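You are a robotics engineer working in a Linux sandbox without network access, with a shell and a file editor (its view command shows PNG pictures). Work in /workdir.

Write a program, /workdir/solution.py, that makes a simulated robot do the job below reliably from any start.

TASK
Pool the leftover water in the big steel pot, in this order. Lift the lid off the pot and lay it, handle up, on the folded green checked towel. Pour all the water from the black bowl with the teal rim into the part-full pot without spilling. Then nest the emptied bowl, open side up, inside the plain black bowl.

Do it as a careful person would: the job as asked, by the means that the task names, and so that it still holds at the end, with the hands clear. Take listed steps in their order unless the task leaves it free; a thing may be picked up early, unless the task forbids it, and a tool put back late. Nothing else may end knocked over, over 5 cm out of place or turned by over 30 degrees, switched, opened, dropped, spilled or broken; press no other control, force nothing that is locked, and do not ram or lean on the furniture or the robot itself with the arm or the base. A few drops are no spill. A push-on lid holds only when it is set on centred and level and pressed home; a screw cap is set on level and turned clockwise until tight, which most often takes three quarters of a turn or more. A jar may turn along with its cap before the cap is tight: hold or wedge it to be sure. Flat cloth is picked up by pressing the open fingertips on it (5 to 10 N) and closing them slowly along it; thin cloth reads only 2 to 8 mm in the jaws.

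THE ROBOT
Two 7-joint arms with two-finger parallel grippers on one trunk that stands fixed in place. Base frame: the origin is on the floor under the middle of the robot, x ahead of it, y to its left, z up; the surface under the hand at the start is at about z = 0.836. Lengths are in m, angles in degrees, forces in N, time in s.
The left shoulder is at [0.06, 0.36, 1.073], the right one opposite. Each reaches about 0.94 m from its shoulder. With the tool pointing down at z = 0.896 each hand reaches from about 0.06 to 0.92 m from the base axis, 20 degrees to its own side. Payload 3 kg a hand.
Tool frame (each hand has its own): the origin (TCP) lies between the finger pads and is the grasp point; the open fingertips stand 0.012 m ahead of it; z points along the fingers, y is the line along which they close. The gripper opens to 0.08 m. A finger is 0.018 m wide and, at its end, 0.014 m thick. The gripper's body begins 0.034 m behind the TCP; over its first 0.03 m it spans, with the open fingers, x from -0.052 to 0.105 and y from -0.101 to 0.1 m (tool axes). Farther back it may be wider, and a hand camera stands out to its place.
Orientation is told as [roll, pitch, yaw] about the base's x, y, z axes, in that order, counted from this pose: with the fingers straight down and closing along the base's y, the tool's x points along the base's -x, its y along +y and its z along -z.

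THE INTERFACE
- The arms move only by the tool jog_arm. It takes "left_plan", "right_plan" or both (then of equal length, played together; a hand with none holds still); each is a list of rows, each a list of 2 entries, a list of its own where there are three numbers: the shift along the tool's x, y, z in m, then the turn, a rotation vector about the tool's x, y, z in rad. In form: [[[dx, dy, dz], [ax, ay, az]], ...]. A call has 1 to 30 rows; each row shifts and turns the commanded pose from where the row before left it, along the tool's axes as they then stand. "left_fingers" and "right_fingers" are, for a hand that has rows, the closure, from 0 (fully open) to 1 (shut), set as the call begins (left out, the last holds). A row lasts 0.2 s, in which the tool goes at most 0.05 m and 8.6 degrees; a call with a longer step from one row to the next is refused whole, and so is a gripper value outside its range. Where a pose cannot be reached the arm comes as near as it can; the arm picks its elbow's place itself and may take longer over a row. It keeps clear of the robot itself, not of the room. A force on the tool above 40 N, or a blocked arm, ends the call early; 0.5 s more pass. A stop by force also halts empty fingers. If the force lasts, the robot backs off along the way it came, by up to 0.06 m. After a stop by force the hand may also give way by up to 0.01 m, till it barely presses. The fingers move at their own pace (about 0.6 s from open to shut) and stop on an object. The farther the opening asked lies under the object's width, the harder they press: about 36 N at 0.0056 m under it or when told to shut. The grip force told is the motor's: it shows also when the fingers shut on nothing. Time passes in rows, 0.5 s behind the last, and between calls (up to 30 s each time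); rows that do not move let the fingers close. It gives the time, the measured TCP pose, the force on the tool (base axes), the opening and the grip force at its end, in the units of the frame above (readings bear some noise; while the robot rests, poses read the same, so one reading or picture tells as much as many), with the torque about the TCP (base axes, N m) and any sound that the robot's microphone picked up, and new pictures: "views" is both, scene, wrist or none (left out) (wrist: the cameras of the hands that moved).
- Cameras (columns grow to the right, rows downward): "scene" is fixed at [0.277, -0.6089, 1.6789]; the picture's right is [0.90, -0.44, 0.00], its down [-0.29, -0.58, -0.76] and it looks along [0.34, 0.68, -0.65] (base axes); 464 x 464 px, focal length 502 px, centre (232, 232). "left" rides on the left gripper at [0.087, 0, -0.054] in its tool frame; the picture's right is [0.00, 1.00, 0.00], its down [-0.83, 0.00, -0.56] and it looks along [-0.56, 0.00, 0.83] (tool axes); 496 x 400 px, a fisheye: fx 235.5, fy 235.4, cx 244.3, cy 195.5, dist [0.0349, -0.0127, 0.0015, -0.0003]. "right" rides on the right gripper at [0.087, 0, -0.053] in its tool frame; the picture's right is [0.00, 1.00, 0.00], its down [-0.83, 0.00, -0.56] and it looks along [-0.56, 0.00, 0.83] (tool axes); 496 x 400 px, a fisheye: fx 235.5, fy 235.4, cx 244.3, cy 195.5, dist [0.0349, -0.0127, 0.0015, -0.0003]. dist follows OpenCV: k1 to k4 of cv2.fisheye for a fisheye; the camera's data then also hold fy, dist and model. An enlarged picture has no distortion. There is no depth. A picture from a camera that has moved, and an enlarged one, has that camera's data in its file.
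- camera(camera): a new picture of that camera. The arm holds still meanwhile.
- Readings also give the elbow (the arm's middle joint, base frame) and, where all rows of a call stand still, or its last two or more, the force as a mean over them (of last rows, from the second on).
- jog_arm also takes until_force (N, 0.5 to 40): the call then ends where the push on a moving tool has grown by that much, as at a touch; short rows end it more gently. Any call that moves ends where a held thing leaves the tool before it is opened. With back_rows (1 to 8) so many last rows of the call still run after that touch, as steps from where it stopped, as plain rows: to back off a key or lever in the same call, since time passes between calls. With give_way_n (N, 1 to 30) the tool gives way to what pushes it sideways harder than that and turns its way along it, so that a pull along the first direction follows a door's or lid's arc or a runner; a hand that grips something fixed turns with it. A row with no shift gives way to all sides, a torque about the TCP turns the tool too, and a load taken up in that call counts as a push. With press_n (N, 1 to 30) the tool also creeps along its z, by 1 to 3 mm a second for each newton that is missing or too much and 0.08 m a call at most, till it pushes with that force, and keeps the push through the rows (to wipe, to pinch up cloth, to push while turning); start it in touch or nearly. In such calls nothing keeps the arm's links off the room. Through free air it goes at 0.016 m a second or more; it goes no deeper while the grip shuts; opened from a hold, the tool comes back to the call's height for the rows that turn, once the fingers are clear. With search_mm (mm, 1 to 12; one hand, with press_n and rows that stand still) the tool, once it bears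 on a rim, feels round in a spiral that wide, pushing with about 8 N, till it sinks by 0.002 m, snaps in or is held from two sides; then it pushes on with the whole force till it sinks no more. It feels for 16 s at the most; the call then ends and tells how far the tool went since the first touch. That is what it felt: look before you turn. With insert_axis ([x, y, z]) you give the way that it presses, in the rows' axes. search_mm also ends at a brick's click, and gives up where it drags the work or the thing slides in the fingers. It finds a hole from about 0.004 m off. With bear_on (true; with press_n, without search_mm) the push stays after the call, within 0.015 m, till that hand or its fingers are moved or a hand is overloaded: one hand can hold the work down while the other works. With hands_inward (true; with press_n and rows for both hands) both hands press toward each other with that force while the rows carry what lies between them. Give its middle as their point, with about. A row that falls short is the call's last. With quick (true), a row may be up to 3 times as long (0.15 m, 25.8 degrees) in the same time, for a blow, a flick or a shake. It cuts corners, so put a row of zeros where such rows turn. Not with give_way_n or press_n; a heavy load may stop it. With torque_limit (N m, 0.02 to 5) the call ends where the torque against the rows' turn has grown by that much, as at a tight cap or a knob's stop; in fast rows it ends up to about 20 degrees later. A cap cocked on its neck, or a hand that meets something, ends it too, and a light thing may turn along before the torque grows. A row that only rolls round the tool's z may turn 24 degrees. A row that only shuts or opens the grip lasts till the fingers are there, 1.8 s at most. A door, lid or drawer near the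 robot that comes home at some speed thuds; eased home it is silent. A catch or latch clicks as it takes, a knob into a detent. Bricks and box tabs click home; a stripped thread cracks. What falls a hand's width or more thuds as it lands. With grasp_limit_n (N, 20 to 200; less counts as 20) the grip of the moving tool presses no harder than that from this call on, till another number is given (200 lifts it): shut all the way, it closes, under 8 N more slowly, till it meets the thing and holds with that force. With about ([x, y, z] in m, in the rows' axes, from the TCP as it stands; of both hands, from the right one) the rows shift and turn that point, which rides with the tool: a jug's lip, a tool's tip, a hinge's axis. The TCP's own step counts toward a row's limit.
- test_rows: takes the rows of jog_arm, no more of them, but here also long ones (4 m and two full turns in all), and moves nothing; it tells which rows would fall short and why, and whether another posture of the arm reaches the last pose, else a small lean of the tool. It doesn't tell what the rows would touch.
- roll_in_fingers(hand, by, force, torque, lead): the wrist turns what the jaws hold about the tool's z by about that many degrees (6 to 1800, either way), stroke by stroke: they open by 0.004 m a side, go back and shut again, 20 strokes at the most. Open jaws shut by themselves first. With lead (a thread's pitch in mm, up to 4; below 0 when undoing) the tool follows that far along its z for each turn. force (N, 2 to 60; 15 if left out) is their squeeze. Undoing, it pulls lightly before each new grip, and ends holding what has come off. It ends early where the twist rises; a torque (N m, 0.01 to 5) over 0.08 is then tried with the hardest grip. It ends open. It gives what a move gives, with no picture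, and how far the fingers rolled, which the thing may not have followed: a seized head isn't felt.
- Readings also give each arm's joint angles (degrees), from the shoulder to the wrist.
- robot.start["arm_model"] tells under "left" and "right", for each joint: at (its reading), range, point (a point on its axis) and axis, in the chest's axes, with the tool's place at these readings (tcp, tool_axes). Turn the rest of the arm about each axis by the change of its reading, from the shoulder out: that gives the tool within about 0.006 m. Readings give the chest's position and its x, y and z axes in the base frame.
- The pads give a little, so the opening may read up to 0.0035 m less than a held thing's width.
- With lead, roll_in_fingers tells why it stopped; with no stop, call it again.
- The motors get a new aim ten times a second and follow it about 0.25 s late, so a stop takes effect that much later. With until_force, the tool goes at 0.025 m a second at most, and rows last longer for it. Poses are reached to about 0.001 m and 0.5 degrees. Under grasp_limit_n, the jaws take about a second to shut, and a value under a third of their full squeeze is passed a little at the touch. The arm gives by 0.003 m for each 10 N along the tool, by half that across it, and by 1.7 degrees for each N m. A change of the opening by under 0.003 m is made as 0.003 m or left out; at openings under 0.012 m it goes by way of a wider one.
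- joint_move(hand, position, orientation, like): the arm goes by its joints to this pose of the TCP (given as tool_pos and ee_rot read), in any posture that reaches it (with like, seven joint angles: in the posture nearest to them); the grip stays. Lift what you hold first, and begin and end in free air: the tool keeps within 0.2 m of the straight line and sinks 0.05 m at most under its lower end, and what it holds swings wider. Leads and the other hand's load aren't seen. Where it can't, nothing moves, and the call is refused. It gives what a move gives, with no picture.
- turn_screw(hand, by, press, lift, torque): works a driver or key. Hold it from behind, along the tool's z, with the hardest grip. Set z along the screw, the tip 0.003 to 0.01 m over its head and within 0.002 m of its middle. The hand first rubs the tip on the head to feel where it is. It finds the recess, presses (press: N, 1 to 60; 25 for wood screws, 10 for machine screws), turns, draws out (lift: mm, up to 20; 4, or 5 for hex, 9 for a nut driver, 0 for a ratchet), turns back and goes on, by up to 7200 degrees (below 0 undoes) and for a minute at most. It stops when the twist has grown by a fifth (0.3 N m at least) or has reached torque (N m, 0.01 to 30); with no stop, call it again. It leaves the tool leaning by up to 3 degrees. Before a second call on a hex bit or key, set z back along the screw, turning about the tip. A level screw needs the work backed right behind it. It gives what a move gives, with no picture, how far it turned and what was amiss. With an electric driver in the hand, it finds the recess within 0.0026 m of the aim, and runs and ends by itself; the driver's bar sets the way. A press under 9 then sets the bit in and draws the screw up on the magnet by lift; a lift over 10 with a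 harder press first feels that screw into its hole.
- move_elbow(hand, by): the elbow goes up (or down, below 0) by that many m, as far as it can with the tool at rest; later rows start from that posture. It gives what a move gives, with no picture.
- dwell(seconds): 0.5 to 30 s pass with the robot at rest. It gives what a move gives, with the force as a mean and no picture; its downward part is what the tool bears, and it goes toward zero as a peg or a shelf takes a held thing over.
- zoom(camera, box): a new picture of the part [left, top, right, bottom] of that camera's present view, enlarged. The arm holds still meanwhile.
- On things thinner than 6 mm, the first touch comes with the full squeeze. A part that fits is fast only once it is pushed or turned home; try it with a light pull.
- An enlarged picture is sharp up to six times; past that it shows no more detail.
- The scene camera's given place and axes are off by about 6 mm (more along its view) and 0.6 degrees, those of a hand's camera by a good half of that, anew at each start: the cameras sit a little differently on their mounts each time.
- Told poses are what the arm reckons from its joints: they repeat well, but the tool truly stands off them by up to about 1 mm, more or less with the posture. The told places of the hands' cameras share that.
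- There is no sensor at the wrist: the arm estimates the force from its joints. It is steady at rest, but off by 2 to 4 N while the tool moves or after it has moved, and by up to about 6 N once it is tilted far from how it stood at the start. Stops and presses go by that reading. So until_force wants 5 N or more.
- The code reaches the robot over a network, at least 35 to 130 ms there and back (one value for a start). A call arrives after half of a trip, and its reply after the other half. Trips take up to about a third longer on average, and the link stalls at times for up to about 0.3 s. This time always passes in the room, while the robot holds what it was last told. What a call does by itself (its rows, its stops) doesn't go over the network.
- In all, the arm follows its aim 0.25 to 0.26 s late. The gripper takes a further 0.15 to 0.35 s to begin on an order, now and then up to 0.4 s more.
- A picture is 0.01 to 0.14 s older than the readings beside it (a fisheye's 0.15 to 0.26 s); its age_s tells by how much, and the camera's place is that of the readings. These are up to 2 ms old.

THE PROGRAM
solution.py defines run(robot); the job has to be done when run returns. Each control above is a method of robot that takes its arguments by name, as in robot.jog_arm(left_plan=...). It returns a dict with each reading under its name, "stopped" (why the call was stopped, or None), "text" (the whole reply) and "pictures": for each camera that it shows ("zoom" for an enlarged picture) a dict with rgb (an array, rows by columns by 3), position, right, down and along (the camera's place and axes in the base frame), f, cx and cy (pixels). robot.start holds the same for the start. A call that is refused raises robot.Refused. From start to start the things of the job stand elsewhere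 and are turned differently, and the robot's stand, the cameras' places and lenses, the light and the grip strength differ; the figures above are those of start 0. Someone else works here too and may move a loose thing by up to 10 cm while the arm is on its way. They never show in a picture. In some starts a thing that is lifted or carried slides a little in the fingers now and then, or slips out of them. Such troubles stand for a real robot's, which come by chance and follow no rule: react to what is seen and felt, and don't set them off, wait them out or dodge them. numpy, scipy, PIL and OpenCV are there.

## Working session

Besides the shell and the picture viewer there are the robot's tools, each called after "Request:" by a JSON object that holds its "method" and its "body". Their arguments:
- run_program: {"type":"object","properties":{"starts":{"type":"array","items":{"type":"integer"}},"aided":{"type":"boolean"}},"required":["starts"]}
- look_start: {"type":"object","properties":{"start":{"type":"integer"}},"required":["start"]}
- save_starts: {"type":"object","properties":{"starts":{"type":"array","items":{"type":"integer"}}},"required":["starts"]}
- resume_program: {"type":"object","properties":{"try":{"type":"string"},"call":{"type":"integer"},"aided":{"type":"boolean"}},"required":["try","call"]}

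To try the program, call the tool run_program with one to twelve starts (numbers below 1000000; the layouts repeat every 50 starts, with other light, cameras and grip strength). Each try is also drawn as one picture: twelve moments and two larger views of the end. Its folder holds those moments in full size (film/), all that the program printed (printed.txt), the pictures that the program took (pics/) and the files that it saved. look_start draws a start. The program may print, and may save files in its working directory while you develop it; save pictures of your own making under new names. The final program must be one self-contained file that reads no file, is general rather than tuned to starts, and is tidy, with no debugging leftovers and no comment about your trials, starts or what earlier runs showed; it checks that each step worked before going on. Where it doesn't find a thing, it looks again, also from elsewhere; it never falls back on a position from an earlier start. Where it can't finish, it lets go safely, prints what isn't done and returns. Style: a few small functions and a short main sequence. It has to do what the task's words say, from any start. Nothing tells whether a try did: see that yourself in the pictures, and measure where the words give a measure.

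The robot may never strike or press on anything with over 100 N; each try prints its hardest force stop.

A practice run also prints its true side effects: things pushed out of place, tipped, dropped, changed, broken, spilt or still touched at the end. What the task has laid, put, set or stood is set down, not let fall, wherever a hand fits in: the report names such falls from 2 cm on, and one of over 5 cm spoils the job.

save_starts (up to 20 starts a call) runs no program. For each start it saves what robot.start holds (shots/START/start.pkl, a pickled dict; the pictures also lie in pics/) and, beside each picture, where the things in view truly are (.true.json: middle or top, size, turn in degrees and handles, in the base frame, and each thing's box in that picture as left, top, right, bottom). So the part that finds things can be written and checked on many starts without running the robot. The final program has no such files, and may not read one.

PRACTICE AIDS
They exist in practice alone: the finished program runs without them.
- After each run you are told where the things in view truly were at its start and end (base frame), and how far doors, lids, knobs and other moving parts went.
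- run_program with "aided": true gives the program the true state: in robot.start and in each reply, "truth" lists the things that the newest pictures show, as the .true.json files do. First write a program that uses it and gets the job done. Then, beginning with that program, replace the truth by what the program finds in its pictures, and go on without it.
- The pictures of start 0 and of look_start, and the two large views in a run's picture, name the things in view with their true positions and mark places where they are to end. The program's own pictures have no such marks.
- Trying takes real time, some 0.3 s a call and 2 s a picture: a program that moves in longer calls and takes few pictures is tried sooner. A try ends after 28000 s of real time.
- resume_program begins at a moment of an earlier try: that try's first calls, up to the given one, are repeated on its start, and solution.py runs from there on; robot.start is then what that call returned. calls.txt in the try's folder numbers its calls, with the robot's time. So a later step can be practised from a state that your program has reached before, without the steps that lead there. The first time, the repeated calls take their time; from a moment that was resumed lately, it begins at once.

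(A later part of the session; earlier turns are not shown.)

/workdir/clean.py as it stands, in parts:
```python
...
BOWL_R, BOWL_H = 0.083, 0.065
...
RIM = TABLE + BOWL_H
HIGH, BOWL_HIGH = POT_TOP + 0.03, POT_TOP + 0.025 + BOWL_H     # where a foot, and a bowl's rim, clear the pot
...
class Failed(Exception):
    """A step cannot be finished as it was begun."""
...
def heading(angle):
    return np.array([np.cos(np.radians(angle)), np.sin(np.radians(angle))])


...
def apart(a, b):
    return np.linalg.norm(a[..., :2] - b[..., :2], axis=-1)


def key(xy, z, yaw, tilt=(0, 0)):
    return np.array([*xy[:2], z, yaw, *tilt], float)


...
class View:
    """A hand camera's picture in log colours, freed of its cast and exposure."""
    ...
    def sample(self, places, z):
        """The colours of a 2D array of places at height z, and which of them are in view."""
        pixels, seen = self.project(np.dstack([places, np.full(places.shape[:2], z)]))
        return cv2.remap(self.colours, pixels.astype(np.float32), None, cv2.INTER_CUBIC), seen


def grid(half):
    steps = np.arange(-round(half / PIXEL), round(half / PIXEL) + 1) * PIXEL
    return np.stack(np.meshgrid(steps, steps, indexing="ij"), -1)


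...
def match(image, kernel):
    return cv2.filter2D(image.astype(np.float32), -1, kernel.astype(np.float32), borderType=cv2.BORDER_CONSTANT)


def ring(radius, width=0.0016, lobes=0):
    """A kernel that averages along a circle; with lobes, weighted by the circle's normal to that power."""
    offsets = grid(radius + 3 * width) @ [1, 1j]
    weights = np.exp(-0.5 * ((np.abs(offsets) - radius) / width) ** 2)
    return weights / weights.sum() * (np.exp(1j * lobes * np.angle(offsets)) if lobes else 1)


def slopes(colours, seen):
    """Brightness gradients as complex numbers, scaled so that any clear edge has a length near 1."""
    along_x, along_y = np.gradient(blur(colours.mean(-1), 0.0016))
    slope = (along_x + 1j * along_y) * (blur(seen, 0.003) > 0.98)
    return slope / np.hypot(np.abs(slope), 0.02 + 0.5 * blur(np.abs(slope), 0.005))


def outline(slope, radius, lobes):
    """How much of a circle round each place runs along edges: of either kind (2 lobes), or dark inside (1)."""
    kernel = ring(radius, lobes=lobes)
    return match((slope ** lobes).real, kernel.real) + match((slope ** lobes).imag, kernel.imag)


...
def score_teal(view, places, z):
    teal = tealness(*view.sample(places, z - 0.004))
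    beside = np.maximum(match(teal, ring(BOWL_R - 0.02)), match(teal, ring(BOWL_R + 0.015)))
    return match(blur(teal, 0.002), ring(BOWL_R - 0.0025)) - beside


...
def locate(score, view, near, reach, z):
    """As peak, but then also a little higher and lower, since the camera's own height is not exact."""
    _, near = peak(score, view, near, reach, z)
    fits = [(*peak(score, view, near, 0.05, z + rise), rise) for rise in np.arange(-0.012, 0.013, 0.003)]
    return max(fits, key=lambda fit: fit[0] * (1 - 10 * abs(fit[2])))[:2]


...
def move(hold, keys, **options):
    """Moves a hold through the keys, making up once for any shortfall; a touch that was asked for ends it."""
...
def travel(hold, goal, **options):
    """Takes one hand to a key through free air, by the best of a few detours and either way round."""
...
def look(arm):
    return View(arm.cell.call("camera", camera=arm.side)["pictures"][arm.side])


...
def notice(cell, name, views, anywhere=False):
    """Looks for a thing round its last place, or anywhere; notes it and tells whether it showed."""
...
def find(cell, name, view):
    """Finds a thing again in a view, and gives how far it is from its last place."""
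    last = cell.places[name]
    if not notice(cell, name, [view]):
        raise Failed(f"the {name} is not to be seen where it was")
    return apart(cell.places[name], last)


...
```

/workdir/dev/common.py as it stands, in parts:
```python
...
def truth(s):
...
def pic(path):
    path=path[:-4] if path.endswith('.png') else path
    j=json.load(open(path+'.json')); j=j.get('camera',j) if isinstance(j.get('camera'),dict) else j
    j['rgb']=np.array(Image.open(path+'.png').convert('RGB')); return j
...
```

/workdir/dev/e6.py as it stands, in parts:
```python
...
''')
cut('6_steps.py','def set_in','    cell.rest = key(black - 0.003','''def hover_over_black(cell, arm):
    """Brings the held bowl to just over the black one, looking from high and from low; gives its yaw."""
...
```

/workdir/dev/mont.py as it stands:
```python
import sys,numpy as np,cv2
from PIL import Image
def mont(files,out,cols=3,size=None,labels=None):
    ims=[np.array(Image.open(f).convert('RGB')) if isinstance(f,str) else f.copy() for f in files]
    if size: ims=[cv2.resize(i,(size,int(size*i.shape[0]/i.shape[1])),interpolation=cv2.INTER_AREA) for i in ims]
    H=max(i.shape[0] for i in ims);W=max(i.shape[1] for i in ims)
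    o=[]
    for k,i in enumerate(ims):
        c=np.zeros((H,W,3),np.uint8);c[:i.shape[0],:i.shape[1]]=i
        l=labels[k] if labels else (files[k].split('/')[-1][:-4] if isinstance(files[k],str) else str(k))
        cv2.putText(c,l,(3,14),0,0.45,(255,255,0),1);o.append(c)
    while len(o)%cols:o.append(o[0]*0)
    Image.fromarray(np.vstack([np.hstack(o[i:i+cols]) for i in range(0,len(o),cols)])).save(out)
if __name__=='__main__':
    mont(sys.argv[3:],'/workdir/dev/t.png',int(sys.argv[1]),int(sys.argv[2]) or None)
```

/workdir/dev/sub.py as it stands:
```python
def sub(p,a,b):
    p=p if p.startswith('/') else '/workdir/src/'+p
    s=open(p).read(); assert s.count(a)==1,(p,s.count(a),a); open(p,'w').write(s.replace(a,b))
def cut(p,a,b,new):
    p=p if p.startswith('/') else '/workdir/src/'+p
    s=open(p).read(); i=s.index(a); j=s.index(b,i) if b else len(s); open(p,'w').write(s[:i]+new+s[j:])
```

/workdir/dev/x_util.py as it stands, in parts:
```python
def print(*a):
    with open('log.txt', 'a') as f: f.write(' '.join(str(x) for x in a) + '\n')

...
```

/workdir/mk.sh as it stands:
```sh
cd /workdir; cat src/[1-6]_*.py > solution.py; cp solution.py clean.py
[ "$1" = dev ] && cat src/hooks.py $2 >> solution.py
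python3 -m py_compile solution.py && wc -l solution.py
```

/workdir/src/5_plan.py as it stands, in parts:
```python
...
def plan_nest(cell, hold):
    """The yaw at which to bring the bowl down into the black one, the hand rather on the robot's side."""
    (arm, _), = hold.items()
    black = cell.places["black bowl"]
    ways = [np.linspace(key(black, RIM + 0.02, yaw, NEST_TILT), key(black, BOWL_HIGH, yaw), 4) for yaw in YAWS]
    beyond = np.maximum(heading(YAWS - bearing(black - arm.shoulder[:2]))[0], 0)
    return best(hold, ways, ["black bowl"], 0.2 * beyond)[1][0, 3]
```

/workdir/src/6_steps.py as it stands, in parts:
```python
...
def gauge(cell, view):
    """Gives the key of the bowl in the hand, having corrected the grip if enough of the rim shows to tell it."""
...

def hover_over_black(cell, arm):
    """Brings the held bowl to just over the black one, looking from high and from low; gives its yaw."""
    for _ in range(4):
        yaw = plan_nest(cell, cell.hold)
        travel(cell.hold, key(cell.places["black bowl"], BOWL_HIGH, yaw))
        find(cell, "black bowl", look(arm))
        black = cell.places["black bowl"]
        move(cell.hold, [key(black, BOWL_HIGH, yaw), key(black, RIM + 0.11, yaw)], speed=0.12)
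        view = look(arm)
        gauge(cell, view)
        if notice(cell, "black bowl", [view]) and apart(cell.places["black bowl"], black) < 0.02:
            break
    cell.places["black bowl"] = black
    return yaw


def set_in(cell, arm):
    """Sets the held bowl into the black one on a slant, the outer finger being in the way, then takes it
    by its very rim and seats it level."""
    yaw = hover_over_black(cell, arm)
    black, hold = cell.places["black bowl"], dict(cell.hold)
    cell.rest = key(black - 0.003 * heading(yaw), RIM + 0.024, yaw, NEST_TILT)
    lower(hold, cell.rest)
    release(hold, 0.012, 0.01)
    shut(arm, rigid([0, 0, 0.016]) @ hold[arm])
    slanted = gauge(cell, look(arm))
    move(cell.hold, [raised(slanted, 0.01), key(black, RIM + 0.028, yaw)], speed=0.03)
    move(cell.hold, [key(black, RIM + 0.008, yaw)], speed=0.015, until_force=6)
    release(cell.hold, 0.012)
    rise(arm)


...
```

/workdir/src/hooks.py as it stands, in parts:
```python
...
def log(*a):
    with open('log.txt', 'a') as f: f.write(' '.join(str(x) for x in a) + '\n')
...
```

View /workdir/dev/t.png

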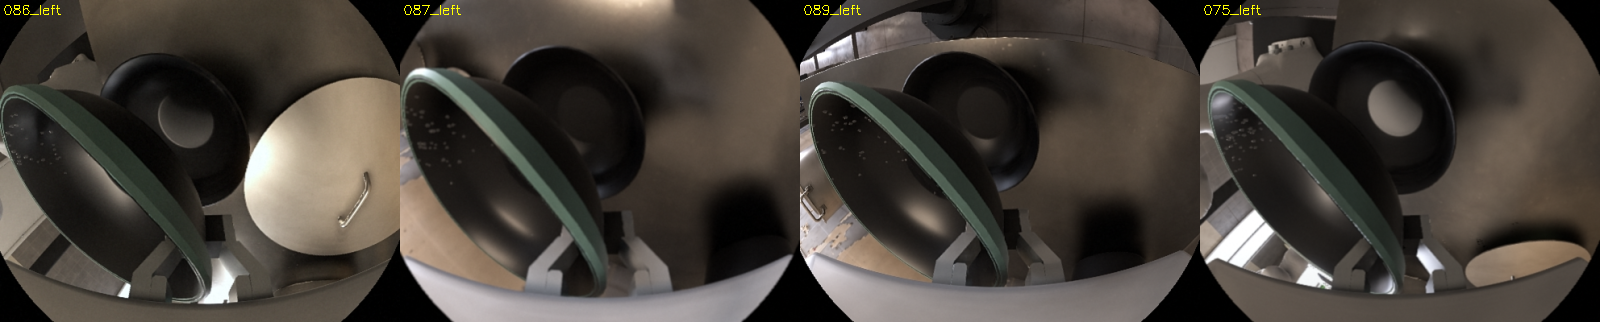

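```bash
cd /workdir; cat > dev/t_blk.py <<'EOF'
import sys,glob,time,os; sys.path.insert(0,'/workdir/dev')
from common import *
exec(open('/workdir/clean.py').read())
def sb(view, places, z):
    colours, seen = view.sample(places, z - 0.001)
    slope = slopes(colours, seen)
    pale = match((colours.mean(-1) > 0.2) & seen, ring(0.05, 0.012))
    return np.minimum(outline(slope, BOWL_R, 1), outline(slope, BOWL_R, 2)) - np.maximum(score_teal(view,places,z),0) - 0.5 * pale
for d in sorted(glob.glob('runs/029_start*')):
    s=int(d.split('start')[1]); T=truth(s); c=T['black'][:2]; out=[]
    F=sorted(glob.glob(d+'/pics/*_left.png')); v=View(pic(F[-3]))
    for S in (score_black,sb):
        sc,xy=locate(S,v,c,0.13,RIM); off=grid(0.28); M=S(v,c+off,RIM); M[(np.linalg.norm(off,axis=-1)<0.025)|(np.abs(off).max(-1)>0.13)]=-1
        out.append('%.2f/%.2f e%.0f'%(sc,M.max(),1000*apart(xy,c)))
    for f in F[1:4]:
        v=View(pic(f)); out.append('teal %.2f>%.2f'%tuple(locate(S,v,T['teal'][:2],0.02,RIM)[0] for S in (score_black,sb)))
    print(d[5:],' | '.join(out))
EOF
python3 dev/t_blk.py
```

```text
029_start22 0.16/0.07 e32 | 0.39/0.18 e4 | teal 0.00>0.00 | teal 0.16>0.26 | teal 0.21>0.24
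029_start29 0.11/0.07 e52 | 0.40/0.19 e6 | teal 0.13>0.34 | teal 0.14>0.37 | teal -0.01>0.27
029_start30 0.14/0.08 e194 | 0.37/0.16 e2 | teal 0.07>0.26 | teal 0.24>0.46 | teal 0.19>0.37
029_start31 0.20/0.13 e11 | 0.41/0.20 e11 | teal 0.07>0.25 | teal 0.10>0.39 | teal 0.03>0.32
029_start32 0.15/0.05 e26 | 0.43/0.13 e4 | teal 0.17>0.35 | teal 0.32>0.34 | teal 0.24>0.35
029_start34 0.15/0.08 e4 | 0.49/0.14 e4 | teal 0.09>0.15 | teal 0.12>0.33 | teal 0.27>0.31
029_start35 0.18/0.09 e205 | 0.36/0.11 e3 | teal 0.17>0.33 | teal 0.17>0.26 | teal 0.19>0.29
029_start37 0.22/0.11 e15 | 0.36/0.14 e3 | teal 0.13>0.36 | teal 0.11>0.34 | teal 0.07>0.30
029_start38 0.30/0.09 e9 | 0.40/0.10 e11 | teal 0.14>0.20 | teal 0.13>0.34 | teal 0.07>0.26
029_start39 0.13/0.05 e27 | 0.41/0.20 e5 | teal 0.22>0.41 | teal 0.30>0.36 | teal 0.17>0.33
```

```bash
cd /workdir; sed -i 's/- np.maximum(score_teal(view,places,z),0) -/- 3*np.maximum(blur(score_teal(view,places,z),0.004)-0.1,0) -/' dev/t_blk.py; python3 dev/t_blk.py
```

```text
029_start22 0.16/0.07 e32 | 0.40/0.18 e4 | teal 0.00>0.00 | teal 0.16>0.31 | teal 0.21>0.21
029_start29 0.11/0.07 e52 | 0.43/0.19 e6 | teal 0.13>0.35 | teal 0.14>0.36 | teal -0.01>0.30
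029_start30 0.14/0.08 e194 | 0.41/0.16 e1 | teal 0.07>0.28 | teal 0.24>0.48 | teal 0.19>0.38
029_start31 0.20/0.13 e11 | 0.41/0.20 e11 | teal 0.07>0.24 | teal 0.10>0.40 | teal 0.03>0.33
029_start32 0.15/0.05 e26 | 0.43/0.13 e4 | teal 0.17>0.40 | teal 0.32>0.33 | teal 0.24>0.35
029_start34 0.15/0.08 e4 | 0.49/0.14 e4 | teal 0.09>0.15 | teal 0.12>0.36 | teal 0.27>0.35
029_start35 0.18/0.09 e205 | 0.36/0.11 e4 | teal 0.17>0.37 | teal 0.17>0.26 | teal 0.19>0.39
029_start37 0.22/0.11 e15 | 0.36/0.14 e3 | teal 0.13>0.38 | teal 0.11>0.38 | teal 0.07>0.33
029_start38 0.30/0.09 e9 | 0.40/0.10 e11 | teal 0.14>0.20 | teal 0.13>0.34 | teal 0.07>0.29
029_start39 0.13/0.05 e27 | 0.41/0.20 e5 | teal 0.22>0.44 | teal 0.30>0.45 | teal 0.17>0.33
```

```bash
cd /workdir; for s in 37 38 22 29 31; do echo == $s; tail -6 runs/029_start$s/log.txt | grep -v DONE | cut -c1-170; done
```

```text
== 37
  see 68 black bowl False [0.25] [0.405 0.459] err [-12.  -1.] 
lower 70 l p[0.426 0.536 0.915] F[-0.7, 0.3, 0.6] w0.0042 q[-7, -6, -22, 151, 16, 41, -43]
release 72 l p[0.425 0.538 0.924] F[-0.5, 0.3, -1.8] w0.0124 q[-8, -8, -22, 151, 15, 42, -42]
  rim [ 0.418  0.461  0.926 89.947 -2.828 -7.383] 0.82 off [-1.  1. 12.  0. -3.  1.] teal [0.42, 0.466, 0.891] t9 black [0.417, 0.459, 0.869] t0
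  rim [ 0.414  0.458  0.921  0.     5.426 -2.483] 1.00 off [-6.  0.  9.  0.  5. -3.] teal [0.418, 0.46, 0.884] t6 black [0.417, 0.457, 0.869] t0
== 38
  see 58 black bowl True [0.29] [0.315 0.404] err [ 2. -9.] 
lower 60 l p[0.377 0.423 0.917] F[-0.6, 0.0, -1.0] w0.005 q[-2, -15, -10, 159, -2, 52, -86]
release 62 l p[0.379 0.423 0.926] F[0.6, -0.8, -2.2] w0.0122 q[-2, -16, -10, 158, -2, 53, -85]
  rim [ 0.305  0.405  0.928 14.998  0.552 -5.677] 0.81 off [-8. -2.  3.  0.  0.  3.] teal [0.306, 0.408, 0.894] t7 black [0.303, 0.41, 0.869] t0
  rim [ 0.303  0.406  0.918  0.     2.803 -5.191] 0.98 off [-8.  1.  7.  0.  2. -6.] teal [0.309, 0.408, 0.884] t6 black [0.305, 0.406, 0.869] t0
== 22
  see 68 black bowl False [0.16] [0.356 0.29 ] err [32.  5.] 
lower 70 l p[0.392 0.271 0.916] F[0.6, 0.1, 0.9] w0.0027 q[28, -14, -13, 157, -4, 48, -86]
release 72 l p[0.394 0.271 0.925] F[1.1, 2.0, -0.5] w0.012 q[28, -15, -13, 157, -5, 49, -86]
  rim [  0.319   0.289   0.925 -15.133  -1.485  -9.945] 0.88 off [-9.  0. -1.  0. -2. -2.] teal [0.322, 0.284, 0.886] t10 black [0.316, 0.286, 0.869] t0
  rim [ 0.324  0.291  0.918  0.    -0.816 -3.042] 1.00 off [-2.  2.  6.  0. -1. -4.] teal [0.321, 0.287, 0.879] t4 black [0.319, 0.288, 0.869] t0
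== 29
  see 69 black bowl False [0.12] [0.285 0.604] err [-37.  10.] 
lower 71 l p[0.285 0.654 0.915] F[-0.1, 0.9, 0.3] w0.0041 q[-23, -12, -34, 155, 4, 44, -29]
release 73 l p[0.284 0.656 0.924] F[0.6, 1.6, -1.3] w0.0122 q[-23, -13, -34, 154, 3, 46, -27]
  rim [  0.331   0.593   0.918 120.069  -0.969  -8.132] 0.92 off [ 4. -3.  0.  0. -1.  0.] teal [0.327, 0.597, 0.885] t9 black [0.329, 0.59, 0.869] t0
  rim [ 0.328  0.588  0.91   0.    -0.315  0.015] 1.00 off [ 0. -6. -2.  0. -1.  0.] teal [0.327, 0.59, 0.877] t0 black [0.327, 0.59, 0.869] t0
== 31
  see 70 black bowl False [0.2] [0.435 0.469] err [11. -2.] 
lower 72 l p[0.405 0.541 0.919] F[-1.2, 1.1, 0.9] w0.0028 q[-9, -12, -23, 157, 12, 35, -26]
release 74 l p[0.404 0.543 0.928] F[-0.9, 0.1, -1.0] w0.012 q[-10, -13, -22, 157, 10, 36, -25]
  rim [  0.432   0.467   0.914 105.072  -1.886  -9.561] 0.90 off [-3. -5. -1.  0. -2. -1.] teal [0.425, 0.473, 0.885] t10 black [0.426, 0.465, 0.869] t0
  rim [ 0.428  0.463  0.904  0.    -0.411 -0.34 ] 1.00 off [-7. -7. -7.  0. -1. -1.] teal [0.427, 0.468, 0.877] t0 black [0.427, 0.468, 0.869] t0
```

```bash
cd /workdir/dev && cat > e7.py <<'EOF'
from sub import *
cut('6_steps.py','def hover_over_black','def set_in','''def hover_over_black(cell, arm):
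    """Brings the held bowl to just over the black one, looking from high and from low; gives its yaw."""
    for _ in range(3):
        yaw = plan_nest(cell, cell.hold)
        travel(cell.hold, key(cell.places["black bowl"], BOWL_HIGH, yaw))
        find(cell, "black bowl", look(arm))
        black = cell.places["black bowl"]
        move(cell.hold, [key(black, BOWL_HIGH, yaw), key(black, RIM + 0.11, yaw)], speed=0.12)
        view = look(arm)
        gauge(cell, view)
        view.colours[:] = view.colours.mean(-1, keepdims=True)     # so that the teal rim in front does not count
        if notice(cell, "black bowl", [view]) and apart(cell.places["black bowl"], black) < 0.02:
            break
    cell.places["black bowl"] = black
    return yaw


''')
EOF
python3 e7.py; cat > /workdir/src/faults.py <<'EOF'
_rng = np.random.default_rng()
_done = set()
def once(n):
    if n in _done: return False
    _done.add(n); return True
_ll = lay_lid
def lay_lid(cell):
    if once('towel'):
        d = 0.085 * heading(_rng.choice([90, -90, 120, -120])); cell.places['towel'] = cell.places['towel'] + d; log('FAULT towel', d)
    r = _ll(cell)
    d = 0.08 * heading(_rng.uniform(120, 240)); cell.shift = d
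    return r
_pc = plan_carry
def plan_carry(cell, main):
    if once('pot'): cell.places['pot'] = cell.places['pot'] + 0.06 * heading(_rng.choice([90, -90, 180])); log('FAULT pot', cell.places['pot'])
    return _pc(cell, main)
_hb = hover_over_black
def hover_over_black(cell, arm):
    if once('fail'): raise Failed('injected')
    if once('black'):
        d = 0.1 * heading(_rng.uniform(-100, 100)); cell.places['black bowl'] = cell.places['black bowl'] + d; log('FAULT black', d)
    return _hb(cell, arm)
EOF
cd ..; bash mk.sh dev src/faults.py
```

```text
1016 solution.py
```

Request:
{"method": "run_program", "body": {"starts": [5,73,84,65], "aided": true}}

```text
start 5: the program ran to its end; ended at 270 s after 98 calls; force stops 0; side effects: none; picture: runs/030_start5/film.png
truly, at the start (base frame, m): pot lid middle [0.562, -0.218, 1.026], turned -130.0 degrees; folded tea towel middle [0.595, 0.162, 0.844], turned 48.0 degrees; plastic bowl middle [0.281, -0.097, 0.869], turned -95.0 degrees; stock pot middle [0.562, -0.218, 0.942], turned -82.0 degrees; black bowl top [0.297, 0.228, 0.84], turned -37.0 degrees
truly, at the end (base frame, m): pot lid middle [0.555, 0.092, 0.869], turned -120.0 degrees; folded tea towel middle [0.595, 0.162, 0.844], turned 48.0 degrees; plastic bowl middle [0.294, 0.231, 0.883], turned -161.0 degrees; stock pot middle [0.562, -0.218, 0.942], turned -82.0 degrees; black bowl top [0.295, 0.234, 0.84], turned -36.0 degrees; rag bag middle [0.62, 0.72, 0.962], turned -70.0 degrees
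nest_bowl: injected; trying again

start 73: the program ran to its end; ended at 307 s after 116 calls; force stops 0; side effects: none; picture: runs/030_start73/film.png
truly, at the start (base frame, m): pot lid middle [0.562, -0.118, 1.026], turned -130.0 degrees; folded tea towel middle [0.571, 0.448, 0.844], turned 93.0 degrees; plastic bowl middle [0.3, 0.124, 0.869], turned -170.0 degrees; stock pot middle [0.562, -0.118, 0.942], turned -82.0 degrees; black bowl top [0.292, 0.545, 0.84], turned -22.0 degrees
truly, at the end (base frame, m): pot lid middle [0.568, 0.358, 0.868], turned -15.0 degrees; folded tea towel middle [0.571, 0.448, 0.844], turned 93.0 degrees; plastic bowl middle [0.3, 0.124, 0.869], turned -170.0 degrees; stock pot middle [0.562, -0.118, 0.942], turned -82.0 degrees; black bowl top [0.292, 0.545, 0.84], turned -22.0 degrees; plastic bowl middle [0.292, 0.545, 0.869], turned -22.0 degrees
lay_lid: the lid does not lie amid the towel; trying again
lay_lid: the fingers met something on their way; trying again
lay_lid: the fingers met something on their way; trying again
lay_lid: the fingers met something on their way; trying again
lay_lid: the fingers met something on their way; trying again
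Not done: lay_lid, pour_water, nest_bowl (the fingers met something on their way)

start 84: the program ran to its end; ended at 258 s after 96 calls; force stops 0; side effects: none; picture: runs/030_start84/film.png
truly, at the start (base frame, m): pot lid middle [0.562, -0.068, 1.026], turned -130.0 degrees; folded tea towel middle [0.632, 0.238, 0.844], turned -128.0 degrees; plastic bowl middle [0.307, 0.16, 0.869], turned -85.0 degrees; stock pot middle [0.562, -0.068, 0.942], turned -82.0 degrees; black bowl top [0.399, 0.536, 0.84], turned -139.0 degrees; plastic bowl middle [0.399, 0.536, 0.869], turned -139.0 degrees
truly, at the end (base frame, m): pot lid middle [0.651, 0.224, 0.87], turned -15.0 degrees; plastic bowl middle [0.402, 0.535, 0.879], turned 1.0 degrees; stock pot middle [0.562, -0.068, 0.942], turned -82.0 degrees; black bowl top [0.402, 0.535, 0.84], turned -136.0 degrees; plastic bowl middle [0.402, 0.535, 0.869], turned -136.0 degrees
nest_bowl: injected; trying again

start 65: the program ran to its end; ended at 376 s after 144 calls; force stops 0; side effects: none; picture: runs/030_start65/film.png
truly, at the start (base frame, m): pot lid middle [0.562, -0.118, 1.026], turned -130.0 degrees; folded tea towel middle [0.543, 0.445, 0.844], turned -17.0 degrees; plastic bowl middle [0.405, 0.195, 0.869], turned -130.0 degrees; stock pot middle [0.562, -0.118, 0.942], turned -82.0 degrees; black bowl top [0.315, 0.5, 0.84], turned 12.0 degrees
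truly, at the end (base frame, m): pot lid middle [0.541, 0.448, 0.87], turned -30.0 degrees; folded tea towel middle [0.543, 0.445, 0.844], turned -17.0 degrees; plastic bowl middle [0.315, 0.495, 0.884], turned -64.0 degrees; stock pot middle [0.562, -0.118, 0.942], turned -82.0 degrees; black bowl top [0.314, 0.491, 0.84], turned 13.0 degrees; plastic bowl middle [0.314, 0.491, 0.869], turned 13.0 degrees
lay_lid: the lid does not lie amid the towel; trying again
lay_lid: what was held has left the fingers; trying again
nest_bowl: injected; trying again
```

```bash
cd /workdir; for s in 5 73 65; do echo == $s; grep -v "see.*\[.* .* .* .*\] \[\|rim\|DONE\|survey" runs/030_start$s/log.txt | cut -c1-170 | head -19; done; grep -h -A6 "FAULT black" runs/030*/log.txt | grep "see\|FAULT" | cut -c1-100
```

```text
== 5
FAULT towel [-0.042 -0.074]
plan_lid ['right'] [ 0. -0.] [ 0.559 -0.228  1.009 49.988  0.     0.   ] [ 0.555  0.09   0.853 60.     0.     0.   ] 0.5s
  see 11 pot True [0.66] [ 0.564 -0.224] err [ 2. -6.] handle 49/-130.0
  see 13 pot True [0.42] [ 0.564 -0.224] err [ 2. -6.] handle 48/-130.0
close_on 16 r p[ 0.564 -0.224  1.034] F[-1.7, 0.6, 1.4] w0.0064 q[15, -2, 0, 126, 1, 56, -34]
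lower 20 r p[0.556 0.091 0.879] F[-0.6, 0.9, -0.2] w0.006 q[33, 34, 10, 99, -7, 46, -13]
release 22 r p[0.555 0.091 0.94 ] F[0.5, 0.7, -2.1] w0.04 q[32, 29, 11, 98, -6, 53, -14]
  see 24 lid True [0.76] [0.564 0.093] err [9. 1.] handle 64/-120.0
  see 24 towel False [0.02] [0.599 0.163] err [4. 1.] 
FAULT pot [ 0.504 -0.224]
plan_carry -0.26 [1, -1] [0.282 0.022 0.901 0.    0.    0.   ] [ 0.576 -0.183  1.137 60.    -0.    -0.   ] 3.6s
  see 28 teal bowl True [0.84] [ 0.283 -0.095] err [2. 2.] 
  see 30 teal bowl True [0.71] [ 0.283 -0.093] err [2. 4.] 
close_on 33 l p[ 0.333 -0.043  0.876] F[-0.6, 0.8, -0.1] w0.0036 q[39, 10, 13, 139, 42, 35, -29]
close_on 39 r p[0.207 0.022 0.885] F[2.4, 0.9, -0.4] w0.0068 q[-6, -30, 90, 159, -11, 18, 5]
release 44 r p[ 0.516 -0.288  1.189] F[0.5, 3.1, 0.3] w0.0296 q[56, -44, -46, 139, -6, 49, -135]
  see 45 pot True [0.51] [ 0.566 -0.221] err [ 4. -3.] handle 64/-82.0
FAILED in nest_bowl injected
lower 57 l p[0.357 0.015 0.878] F[-2.5, -0.3, 1.8] w0.0032 q[38, 11, 7, 135, 18, 51, -59]
== 73
FAULT towel [ 0.    -0.085]
plan_lid ['left'] [ 0. -0.] [  0.56   -0.119   1.009 230.274   0.      0.   ] [  0.564   0.361   0.853 -15.      0.      0.   ] 1.0s
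  see 11 pot True [0.63] [ 0.562 -0.113] err [-0.  5.] handle 49/-130.0
  see 13 pot True [0.41] [ 0.562 -0.114] err [0. 4.] handle 46/-130.0
close_on 16 l p[ 0.562 -0.114  1.035] F[2.0, -0.2, 1.1] w0.0062 q[19, 30, 31, 86, -16, 69, -82]
lower 20 l p[0.564 0.361 0.881] F[0.8, -0.1, -2.9] w0.0062 q[-8, 11, 8, 137, -3, 32, -13]
release 22 l p[0.564 0.36  0.941] F[0.7, 1.0, -0.9] w0.0403 q[-8, 4, 8, 135, -1, 41, -14]
  see 24 lid True [0.79] [0.565 0.366] err [-3.  8.] handle -19/-15.0
  see 24 towel True [0.15] [0.57  0.449] err [-1.  1.] 
FAILED in lay_lid the lid does not lie amid the towel
plan_lid ['left'] [ 0. -0.] [  0.566   0.362   0.853 -22.263   0.      0.   ] [  0.57    0.449   0.853 -30.      0.      0.   ] 0.5s
  see 37 lid True [0.81] [0.564 0.365] err [-4.  7.] handle -19/-15.0
  see 39 lid True [0.31] [0.559 0.38 ] err [-9. 22.] handle -23/-15.0
FAILED in close_on the fingers met something on their way
FAILED in lay_lid the fingers met something on their way
plan_lid ['left'] [ 0. -0.] [  0.561   0.36    0.853 -22.229   0.      0.   ] [  0.57    0.449   0.853 -30.      0.      0.   ] 0.5s
  see 55 lid True [0.8] [0.565 0.364] err [-3.  6.] handle -21/-15.0
  see 57 lid True [0.31] [0.559 0.381] err [-9. 23.] handle -24/-15.0
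FAILED in close_on the fingers met something on their way
== 65
FAULT towel [-0.042  0.074]
plan_lid ['left'] [ 0. -0.] [  0.557  -0.116   1.009 227.607   0.      0.   ] [ 0.542  0.524  0.853 15.     0.     0.   ] 1.1s
  see 11 pot True [0.67] [ 0.56  -0.118] err [-2.  0.] handle 45/-130.0
  see 13 pot True [0.39] [ 0.56  -0.118] err [-2. -0.] handle 49/-130.0
close_on 16 l p[ 0.559 -0.118  1.036] F[-1.0, 0.2, 0.8] w0.0065 q[20, 30, 31, 85, -16, 68, -78]
lower 21 l p[0.542 0.523 0.882] F[0.7, 1.1, -1.2] w0.0065 q[-18, 11, 0, 136, 0, 33, -4]
release 23 l p[0.541 0.523 0.942] F[1.2, 2.2, -1.5] w0.0406 q[-18, 4, 0, 135, 0, 41, -4]
  see 25 lid True [0.87] [0.543 0.52 ] err [ 1. -3.] handle 14/15.0
  see 25 towel True [0.08] [0.542 0.447] err [-1.  2.] 
FAILED in lay_lid the lid does not lie amid the towel
plan_lid ['left'] [ 0. -0.] [ 0.541  0.516  0.853 21.245  0.     0.   ] [  0.542   0.447   0.853 -30.      0.      0.   ] 0.5s
  see 38 lid True [0.86] [0.544 0.52 ] err [ 2. -3.] handle 18/15.0
  see 40 lid True [0.36] [0.544 0.522] err [ 2. -1.] handle 19/15.0
close_on 43 l p[0.545 0.522 0.878] F[0.5, 3.1, 1.6] w0.0065 q[-18, 12, 0, 135, 0, 33, 0]
   ! 44 jog_arm stopped in row 9 (left hand): the held thing left the tool; the commanded pose is now the measured one []
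FAILED in lay_lid what was held has left the fingers
plan_lid ['left'] [ 0. -0.] [ 0.542  0.518  0.853 11.84   0.     0.   ] [  0.542   0.447   0.853 -30.      0.      0.   ] 0.8s
  see 58 lid True [0.86] [0.545 0.519] err [ 2. -3.] handle 18/19.0
  see 60 lid True [0.38] [0.545 0.521] err [ 2. -1.] handle 22/19.0
FAULT black [ 0.099 -0.011]
  see 80 black bowl True [0.76] [0.292 0.227] err [-5. -1.] 
  see 82 black bowl True [0.43] [0.295 0.227] err [-2. -1.] 
FAULT black [ 0.045 -0.089]
  see 127 black bowl True [0.56] [0.315 0.494] err [-0. -6.] 
  see 129 black bowl True [0.38] [0.317 0.494] err [ 2. -6.] 
FAULT black [ 0.091 -0.042]
  see 79 black bowl True [0.66] [0.404 0.535] err [ 5. -1.] 
  see 81 black bowl True [0.41] [0.406 0.535] err [ 7. -1.] 
```

```bash
cd /workdir; for s in 5 73 65; do ls runs/030_start$s/pics/*.png | xargs -n1 basename | sed -n 8,11p | tr '\n' ' '; done; python3 dev/mont.py 4 400 runs/030_start5/pics/03[0-3]_right.png runs/030_start73/pics/03[0-3]_left.png runs/030_start65/pics/03[0-3]_left.png runs/027_start16/pics/03[0-3]_left.png
```

```text
014_right.png 016_right.png 031_right.png 037_left.png 015_left.png 017_left.png 032_left.png 036_left.png 015_left.png 017_left.png 033_left.png 037_left.png 
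```

View /workdir/dev/t.png

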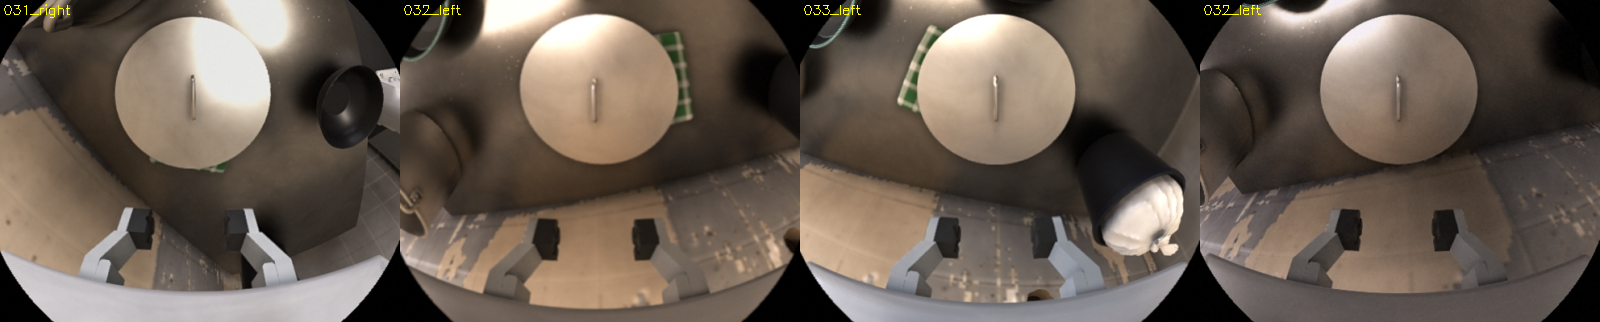

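```bash
cd /workdir && ls && wc -l src/* && cat src/1_head.py src/2_eyes.py
```

```text
__pycache__
clean.py
dev
mk.sh
pics
runs
shots
sm.sh
solution.py
src
start0
  113 src/1_head.py
  174 src/2_eyes.py
  244 src/3_arm.py
   61 src/4_find.py
   93 src/5_plan.py
  232 src/6_steps.py
   22 src/faults.py
   77 src/hooks.py
 1016 total
"""Lay the pot's lid on the towel, pour the teal-rimmed bowl into the pot, nest it in the black bowl.

Lengths are in metres and angles in degrees, in the robot's base frame. A "key" is a pose written as
[x, y, z, yaw, tilt_x, tilt_y]. A "grip" is the tool's pose in the frame of what the keys move, and a
"hold" is {arm: grip} for the arms that move it.
"""
import itertools

import cv2
import numpy as np
from scipy.optimize import least_squares
from scipy.spatial import cKDTree
from scipy.spatial.transform import Rotation, Slerp

TABLE = 0.836
BOWL_R, BOWL_H = 0.083, 0.065
LID_R, LID_SKIN, LID_BAR = 0.131, 0.008, 0.030     # radius; heights of its edge and handle bar over its foot
POT_R, POT_EARS_R, POT_RIM, POT_TOP = 0.128, 0.165, TABLE + 0.173, TABLE + 0.211
TOWEL_SIDE, TOWEL_TOP = 0.16, TABLE + 0.017
RIM = TABLE + BOWL_H
HIGH, BOWL_HIGH = POT_TOP + 0.03, POT_TOP + 0.025 + BOWL_H     # where a foot, and a bowl's rim, clear the pot
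NEST_TILT = (0, -9)
YAWS = np.arange(-180, 180, 15)


class Failed(Exception):
    """A step cannot be finished as it was begun."""


# ---------------------------------------------------------------- poses

def heading(angle):
    return np.array([np.cos(np.radians(angle)), np.sin(np.radians(angle))])


def bearing(vector):
    return np.degrees(np.arctan2(vector[..., 1], vector[..., 0]))


def wrap(angle):
    return (angle + 180) % 360 - 180


def apart(a, b):
    return np.linalg.norm(a[..., :2] - b[..., :2], axis=-1)


def key(xy, z, yaw, tilt=(0, 0)):
    return np.array([*xy[:2], z, yaw, *tilt], float)


def raised(pose, by):
    return pose + [0, 0, by, 0, 0, 0]


def between(start, end, count):
    """Evenly spaced keys, turning the short way round."""
    return np.linspace(start, key(end, end[2], start[3] + wrap(end[3] - start[3]), end[4:]), count)


def matrix(keys):
    """4x4 poses of keys: tilted about a level axis, then turned about the vertical."""
    flat = np.reshape(keys, (-1, 6))
    tilt = Rotation.from_rotvec(np.pad(flat[:, 4:], ((0, 0), (0, 1))), degrees=True)
    poses = np.tile(np.eye(4), (len(flat), 1, 1))
    poses[:, :3, :3] = (Rotation.from_euler("z", flat[:, 3:4], degrees=True) * tilt).as_matrix()
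    poses[:, :3, 3] = flat[:, :3]
    return poses.reshape(np.shape(keys)[:-1] + (4, 4))


def as_key(pose):
    up = pose[2, :3]
    axis = np.array([up[1], -up[0], 0])
    tilt = axis / (np.linalg.norm(axis) + 1e-12) * np.degrees(np.arccos(np.clip(up[2], -1, 1)))
    level = pose[:3, :3] @ Rotation.from_rotvec(-tilt, degrees=True).as_matrix()
    return np.array([*pose[:3, 3], bearing(level[:, 0]), *tilt[:2]])


def rigid(shift, turn=(0, 0, 0)):
    pose = np.eye(4)
    pose[:3, :3], pose[:3, 3] = Rotation.from_rotvec(turn).as_matrix(), shift
    return pose


def difference(a, b):
    """The shift and the rotation vector (radians) that lead from pose a to pose b, in a's axes."""
    step = np.linalg.inv(a) @ b
    return step[..., :3, 3], Rotation.from_matrix(step[..., :3, :3]).as_rotvec()


FREE = np.diag([-1.0, 1.0, -1.0, 1.0])                       # an empty hand, fingers straight down
LOOKOUT = matrix(key((0.02, 0), 0.42, 0, (0, 20))) @ FREE    # the hand's camera high over a place
WATCH = matrix(key((-0.17, 0), 0.27, 0)) @ FREE              # the hand's camera over and beside a place

# Places on the wall of a bowl (origin amid its rim), leaning as the wall does there.
DEEP = matrix(key((0.0705, 0), -0.025, 0, (0, 25)))
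ACROSS = matrix(key((-0.0755, 0), -0.015, 180, (0, 35)))


def astride(wall, flip):
    """The grip on that place of a bowl's wall; flip, 90 or -90, tells which finger is inside."""
    return wall @ matrix(key((0, 0), 0, flip)) @ FREE


def lid_grip(tilt):
    """The grip on the lid (origin under its foot, x along the handle), leaning by `tilt`."""
    return matrix(key((0, 0), LID_BAR - 0.004, 0, tilt)) @ FREE


def backed(hold, by=0.06):
    """The same hold with the tools drawn back along their fingers."""
    return {arm: grip @ rigid([0, 0, -by]) for arm, grip in hold.items()}



# ---------------------------------------------------------------- seeing

PIXEL = 0.002     # scale of the top views


class View:
    """A hand camera's picture in log colours, freed of its cast and exposure."""

    def __init__(self, picture):
        self.camera = picture
        self.axes = np.array([picture["right"], picture["down"], picture["along"]])
        colours = np.log(picture["rgb"].astype(np.float32) + 8)
        middle = colours[:len(colours) * 3 // 5, 60:-60].reshape(-1, 3)
        self.colours = colours - np.median(middle - middle[:, 1:2], 0) - np.median(middle[:, 1])
        self.colours[picture["rgb"][..., 0] > 240] = self.colours.max()     # glare has no hue

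    def project(self, points):
        """The pixels (column, row) where points show, and which of them are in clear view."""
        camera, (rows, columns, _) = self.camera, self.colours.shape
        x, y, depth = np.moveaxis((points - camera["position"]) @ self.axes.T, -1, 0)
        off = np.hypot(x, y) + 1e-9
        angle = np.arctan2(off, depth)
        spread = angle * np.polyval([*camera["dist"][::-1], 1], angle ** 2) / off
        u, v = camera["cx"] + camera["f"] * spread * x, camera["cy"] + camera["fy"] * spread * y
        clear = (angle < 1.02) & (y < 0.55 * depth)     # the lens is dark beyond; the hand fills the bottom
        return np.stack([u, v], -1), clear & (u > 1) & (u < columns - 2) & (v > 1) & (v < rows - 2)

    def sample(self, places, z):
        """The colours of a 2D array of places at height z, and which of them are in view."""
        pixels, seen = self.project(np.dstack([places, np.full(places.shape[:2], z)]))
        return cv2.remap(self.colours, pixels.astype(np.float32), None, cv2.INTER_CUBIC), seen


def grid(half):
    steps = np.arange(-round(half / PIXEL), round(half / PIXEL) + 1) * PIXEL
    return np.stack(np.meshgrid(steps, steps, indexing="ij"), -1)


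def blur(image, width):
    return cv2.GaussianBlur(image.astype(np.float32), (0, 0), width / PIXEL)


def match(image, kernel):
    return cv2.filter2D(image.astype(np.float32), -1, kernel.astype(np.float32), borderType=cv2.BORDER_CONSTANT)


def ring(radius, width=0.0016, lobes=0):
    """A kernel that averages along a circle; with lobes, weighted by the circle's normal to that power."""
    offsets = grid(radius + 3 * width) @ [1, 1j]
    weights = np.exp(-0.5 * ((np.abs(offsets) - radius) / width) ** 2)
    return weights / weights.sum() * (np.exp(1j * lobes * np.angle(offsets)) if lobes else 1)


def slopes(colours, seen):
    """Brightness gradients as complex numbers, scaled so that any clear edge has a length near 1."""
    along_x, along_y = np.gradient(blur(colours.mean(-1), 0.0016))
    slope = (along_x + 1j * along_y) * (blur(seen, 0.003) > 0.98)
    return slope / np.hypot(np.abs(slope), 0.02 + 0.5 * blur(np.abs(slope), 0.005))


def outline(slope, radius, lobes):
    """How much of a circle round each place runs along edges: of either kind (2 lobes), or dark inside (1)."""
    kernel = ring(radius, lobes=lobes)
    return match((slope ** lobes).real, kernel.real) + match((slope ** lobes).imag, kernel.imag)


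def tealness(colours, seen):
    over_red, over_blue = colours[..., 1] - colours[..., 0], colours[..., 1] - colours[..., 2]
    return np.clip((over_red - 0.05) / 0.1, 0, 1) * (np.abs(over_blue + 0.03) < 0.04 + 0.4 * over_red) * seen


def score_teal(view, places, z):
    teal = tealness(*view.sample(places, z - 0.004))
    beside = np.maximum(match(teal, ring(BOWL_R - 0.02)), match(teal, ring(BOWL_R + 0.015)))
    return match(blur(teal, 0.002), ring(BOWL_R - 0.0025)) - beside


def score_black(view, places, z):
    colours, seen = view.sample(places, z - 0.001)
    slope = slopes(colours, seen)
    pale = match((colours.mean(-1) > 0.2) & seen, ring(0.05, 0.012))
    teal = match(tealness(colours, seen), ring(BOWL_R - 0.003))
    return np.minimum(outline(slope, BOWL_R, 1), outline(slope, BOWL_R, 2)) - teal - 0.5 * pale


def score_lid(view, places, z):
    colours, seen = view.sample(places, z + LID_SKIN)
    slope = slopes(colours, seen)
    dark = match((colours.mean(-1) < -0.2) & seen, ring(0.09, 0.012))
    return (outline(slope, LID_R, 2) - outline(slope, LID_R, 1)) / 2 - 0.5 * dark


def score_pot(view, places, z):
    """Scores the pot by the outline of its lid or by its thin, bright rim."""
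    colours, seen = view.sample(places, z)
    ridges = cv2.morphologyEx(blur(colours.mean(-1), 0.001), cv2.MORPH_TOPHAT, np.ones((7, 7)))
    ridges = np.clip(ridges / 0.25 - 0.2, 0, 1) * seen * (1 - tealness(colours, seen))
    beside = (match(ridges, ring(POT_R - 0.016)) + match(ridges, ring(POT_R + 0.012))) / 2
    return np.maximum(score_lid(view, places, z), match(ridges, ring(POT_R - 0.002)) - beside)


def score_towel(view, places, z):
    """Scores the share of a square that shows green checks; the dark table counts against it, a lid does not."""
    colours, seen = view.sample(places, z - 0.008)
    green = (colours[..., 1] - np.maximum(colours[..., 0], colours[..., 2]) > 0.12) & seen
    cloth = cv2.morphologyEx((blur(green, 0.003) > 0.5).astype(np.uint8), cv2.MORPH_CLOSE, np.ones((13, 13)))
    votes, offsets = np.where(cloth, 1, -0.5 * (colours.mean(-1) < 0)) * seen, grid(0.75 * TOWEL_SIDE)
    squares = [np.maximum(abs(offsets @ heading(a)), abs(offsets @ heading(a + 90))) < TOWEL_SIDE / 2
               for a in range(0, 90, 6)]
    return np.max([match(votes, square / square.sum()) for square in squares], axis=0)


def peak(score, view, near, reach, z):
    """The best score within reach of a place, and where it is to a fraction of a pixel."""
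    offsets = grid(reach + 0.15)
    scores = np.where(np.abs(offsets).max(-1) <= reach, score(view, near[:2] + offsets, z), -1)
    top = np.unravel_index(np.argmax(scores), scores.shape)
    close = np.linalg.norm(offsets - offsets[top], axis=-1) < 2.5 * PIXEL
    weights = np.maximum(scores[close] - 0.85 * scores[top], 1e-9)
    return scores[top], near[:2] + weights @ offsets[close] / weights.sum()


def locate(score, view, near, reach, z):
    """As peak, but then also a little higher and lower, since the camera's own height is not exact."""
    _, near = peak(score, view, near, reach, z)
    fits = [(*peak(score, view, near, 0.05, z + rise), rise) for rise in np.arange(-0.012, 0.013, 0.003)]
    return max(fits, key=lambda fit: fit[0] * (1 - 10 * abs(fit[2])))[:2]


def rim_pose(view, guess):
    """The key of the teal rim near a guess, fitted to the picture, and the share of it that shows as teal."""
    colours = cv2.GaussianBlur(view.colours, (0, 0), 1)
    teal = tealness(colours - [0, 0.03, 0.03], view.camera["rgb"][..., 1] > 40) > 0.5
    depth = cv2.distanceTransform(teal.astype(np.uint8), cv2.DIST_L2, 5)
    spine = np.argwhere(teal & (depth >= cv2.dilate(depth, np.ones((3, 3))) - 0.5))[:, ::-1]
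    circle = np.c_[(BOWL_R - 0.0015) * heading(np.arange(0, 360, 0.5)).T, np.full(720, -0.003), np.ones(720)]

    def pose(fit):
        return guess + np.insert(fit, 3, 0) * [1, 1, 1, 0, 600, 600]

    def pixels(fit):
        return view.project((circle @ matrix(pose(fit)).T)[:, :3])[0]

    fit = np.zeros(5)
    for scale in (15, 5, 2):
        near = spine[cKDTree(pixels(fit)).query(spine)[0] < 4 * scale]
        if len(near) < 50:
            return guess, 0
        fit = least_squares(lambda fit: cKDTree(pixels(fit)).query(near)[0], fit,
                            loss="cauchy", f_scale=scale, x_scale=0.01, max_nfev=30).x
    return pose(fit), np.mean(cKDTree(np.argwhere(teal)[:, ::-1]).query(pixels(fit))[0] < 3)


def handle_yaw(view, lid, z):
    """The bearing of the bar in the middle of the lid, whose edges all run one way."""
    offsets = grid(0.04)
    along_x, along_y = np.gradient(blur(view.sample(lid[:2] + offsets, z + LID_BAR)[0].mean(-1), 0.0016))
    middle = np.linalg.norm(offsets, axis=-1) < 0.022
    return np.degrees(np.angle(-np.sum((along_x + 1j * along_y)[middle] ** 2))) / 2


def wall_line(view, pot, angles):
    """The line behind the pot where the dark table ends at the lighter wall: support, bearing and offset."""
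    offsets, along, lines = np.arange(POT_R, 0.5, PIXEL), np.arange(-0.9, 0.9, 0.012), []
    for angle in angles:
        places = pot + offsets[:, None, None] * heading(angle) + along[:, None] * heading(angle + 90)
        colours, seen = view.sample(places, TABLE)
        light = colours.mean(-1)
        fine, broad = (np.roll(light, -n, 0) - np.roll(light, n, 0) for n in (1, 6))
        support = (np.clip(np.minimum(2 * fine, broad), -0.1, 0.4) * seen * np.roll(seen, -6, 0))[6:-6].sum(1)
        lines.append((support.max(), angle, pot @ heading(angle) + offsets[6 + np.argmax(support)]))
    return max(lines)
```

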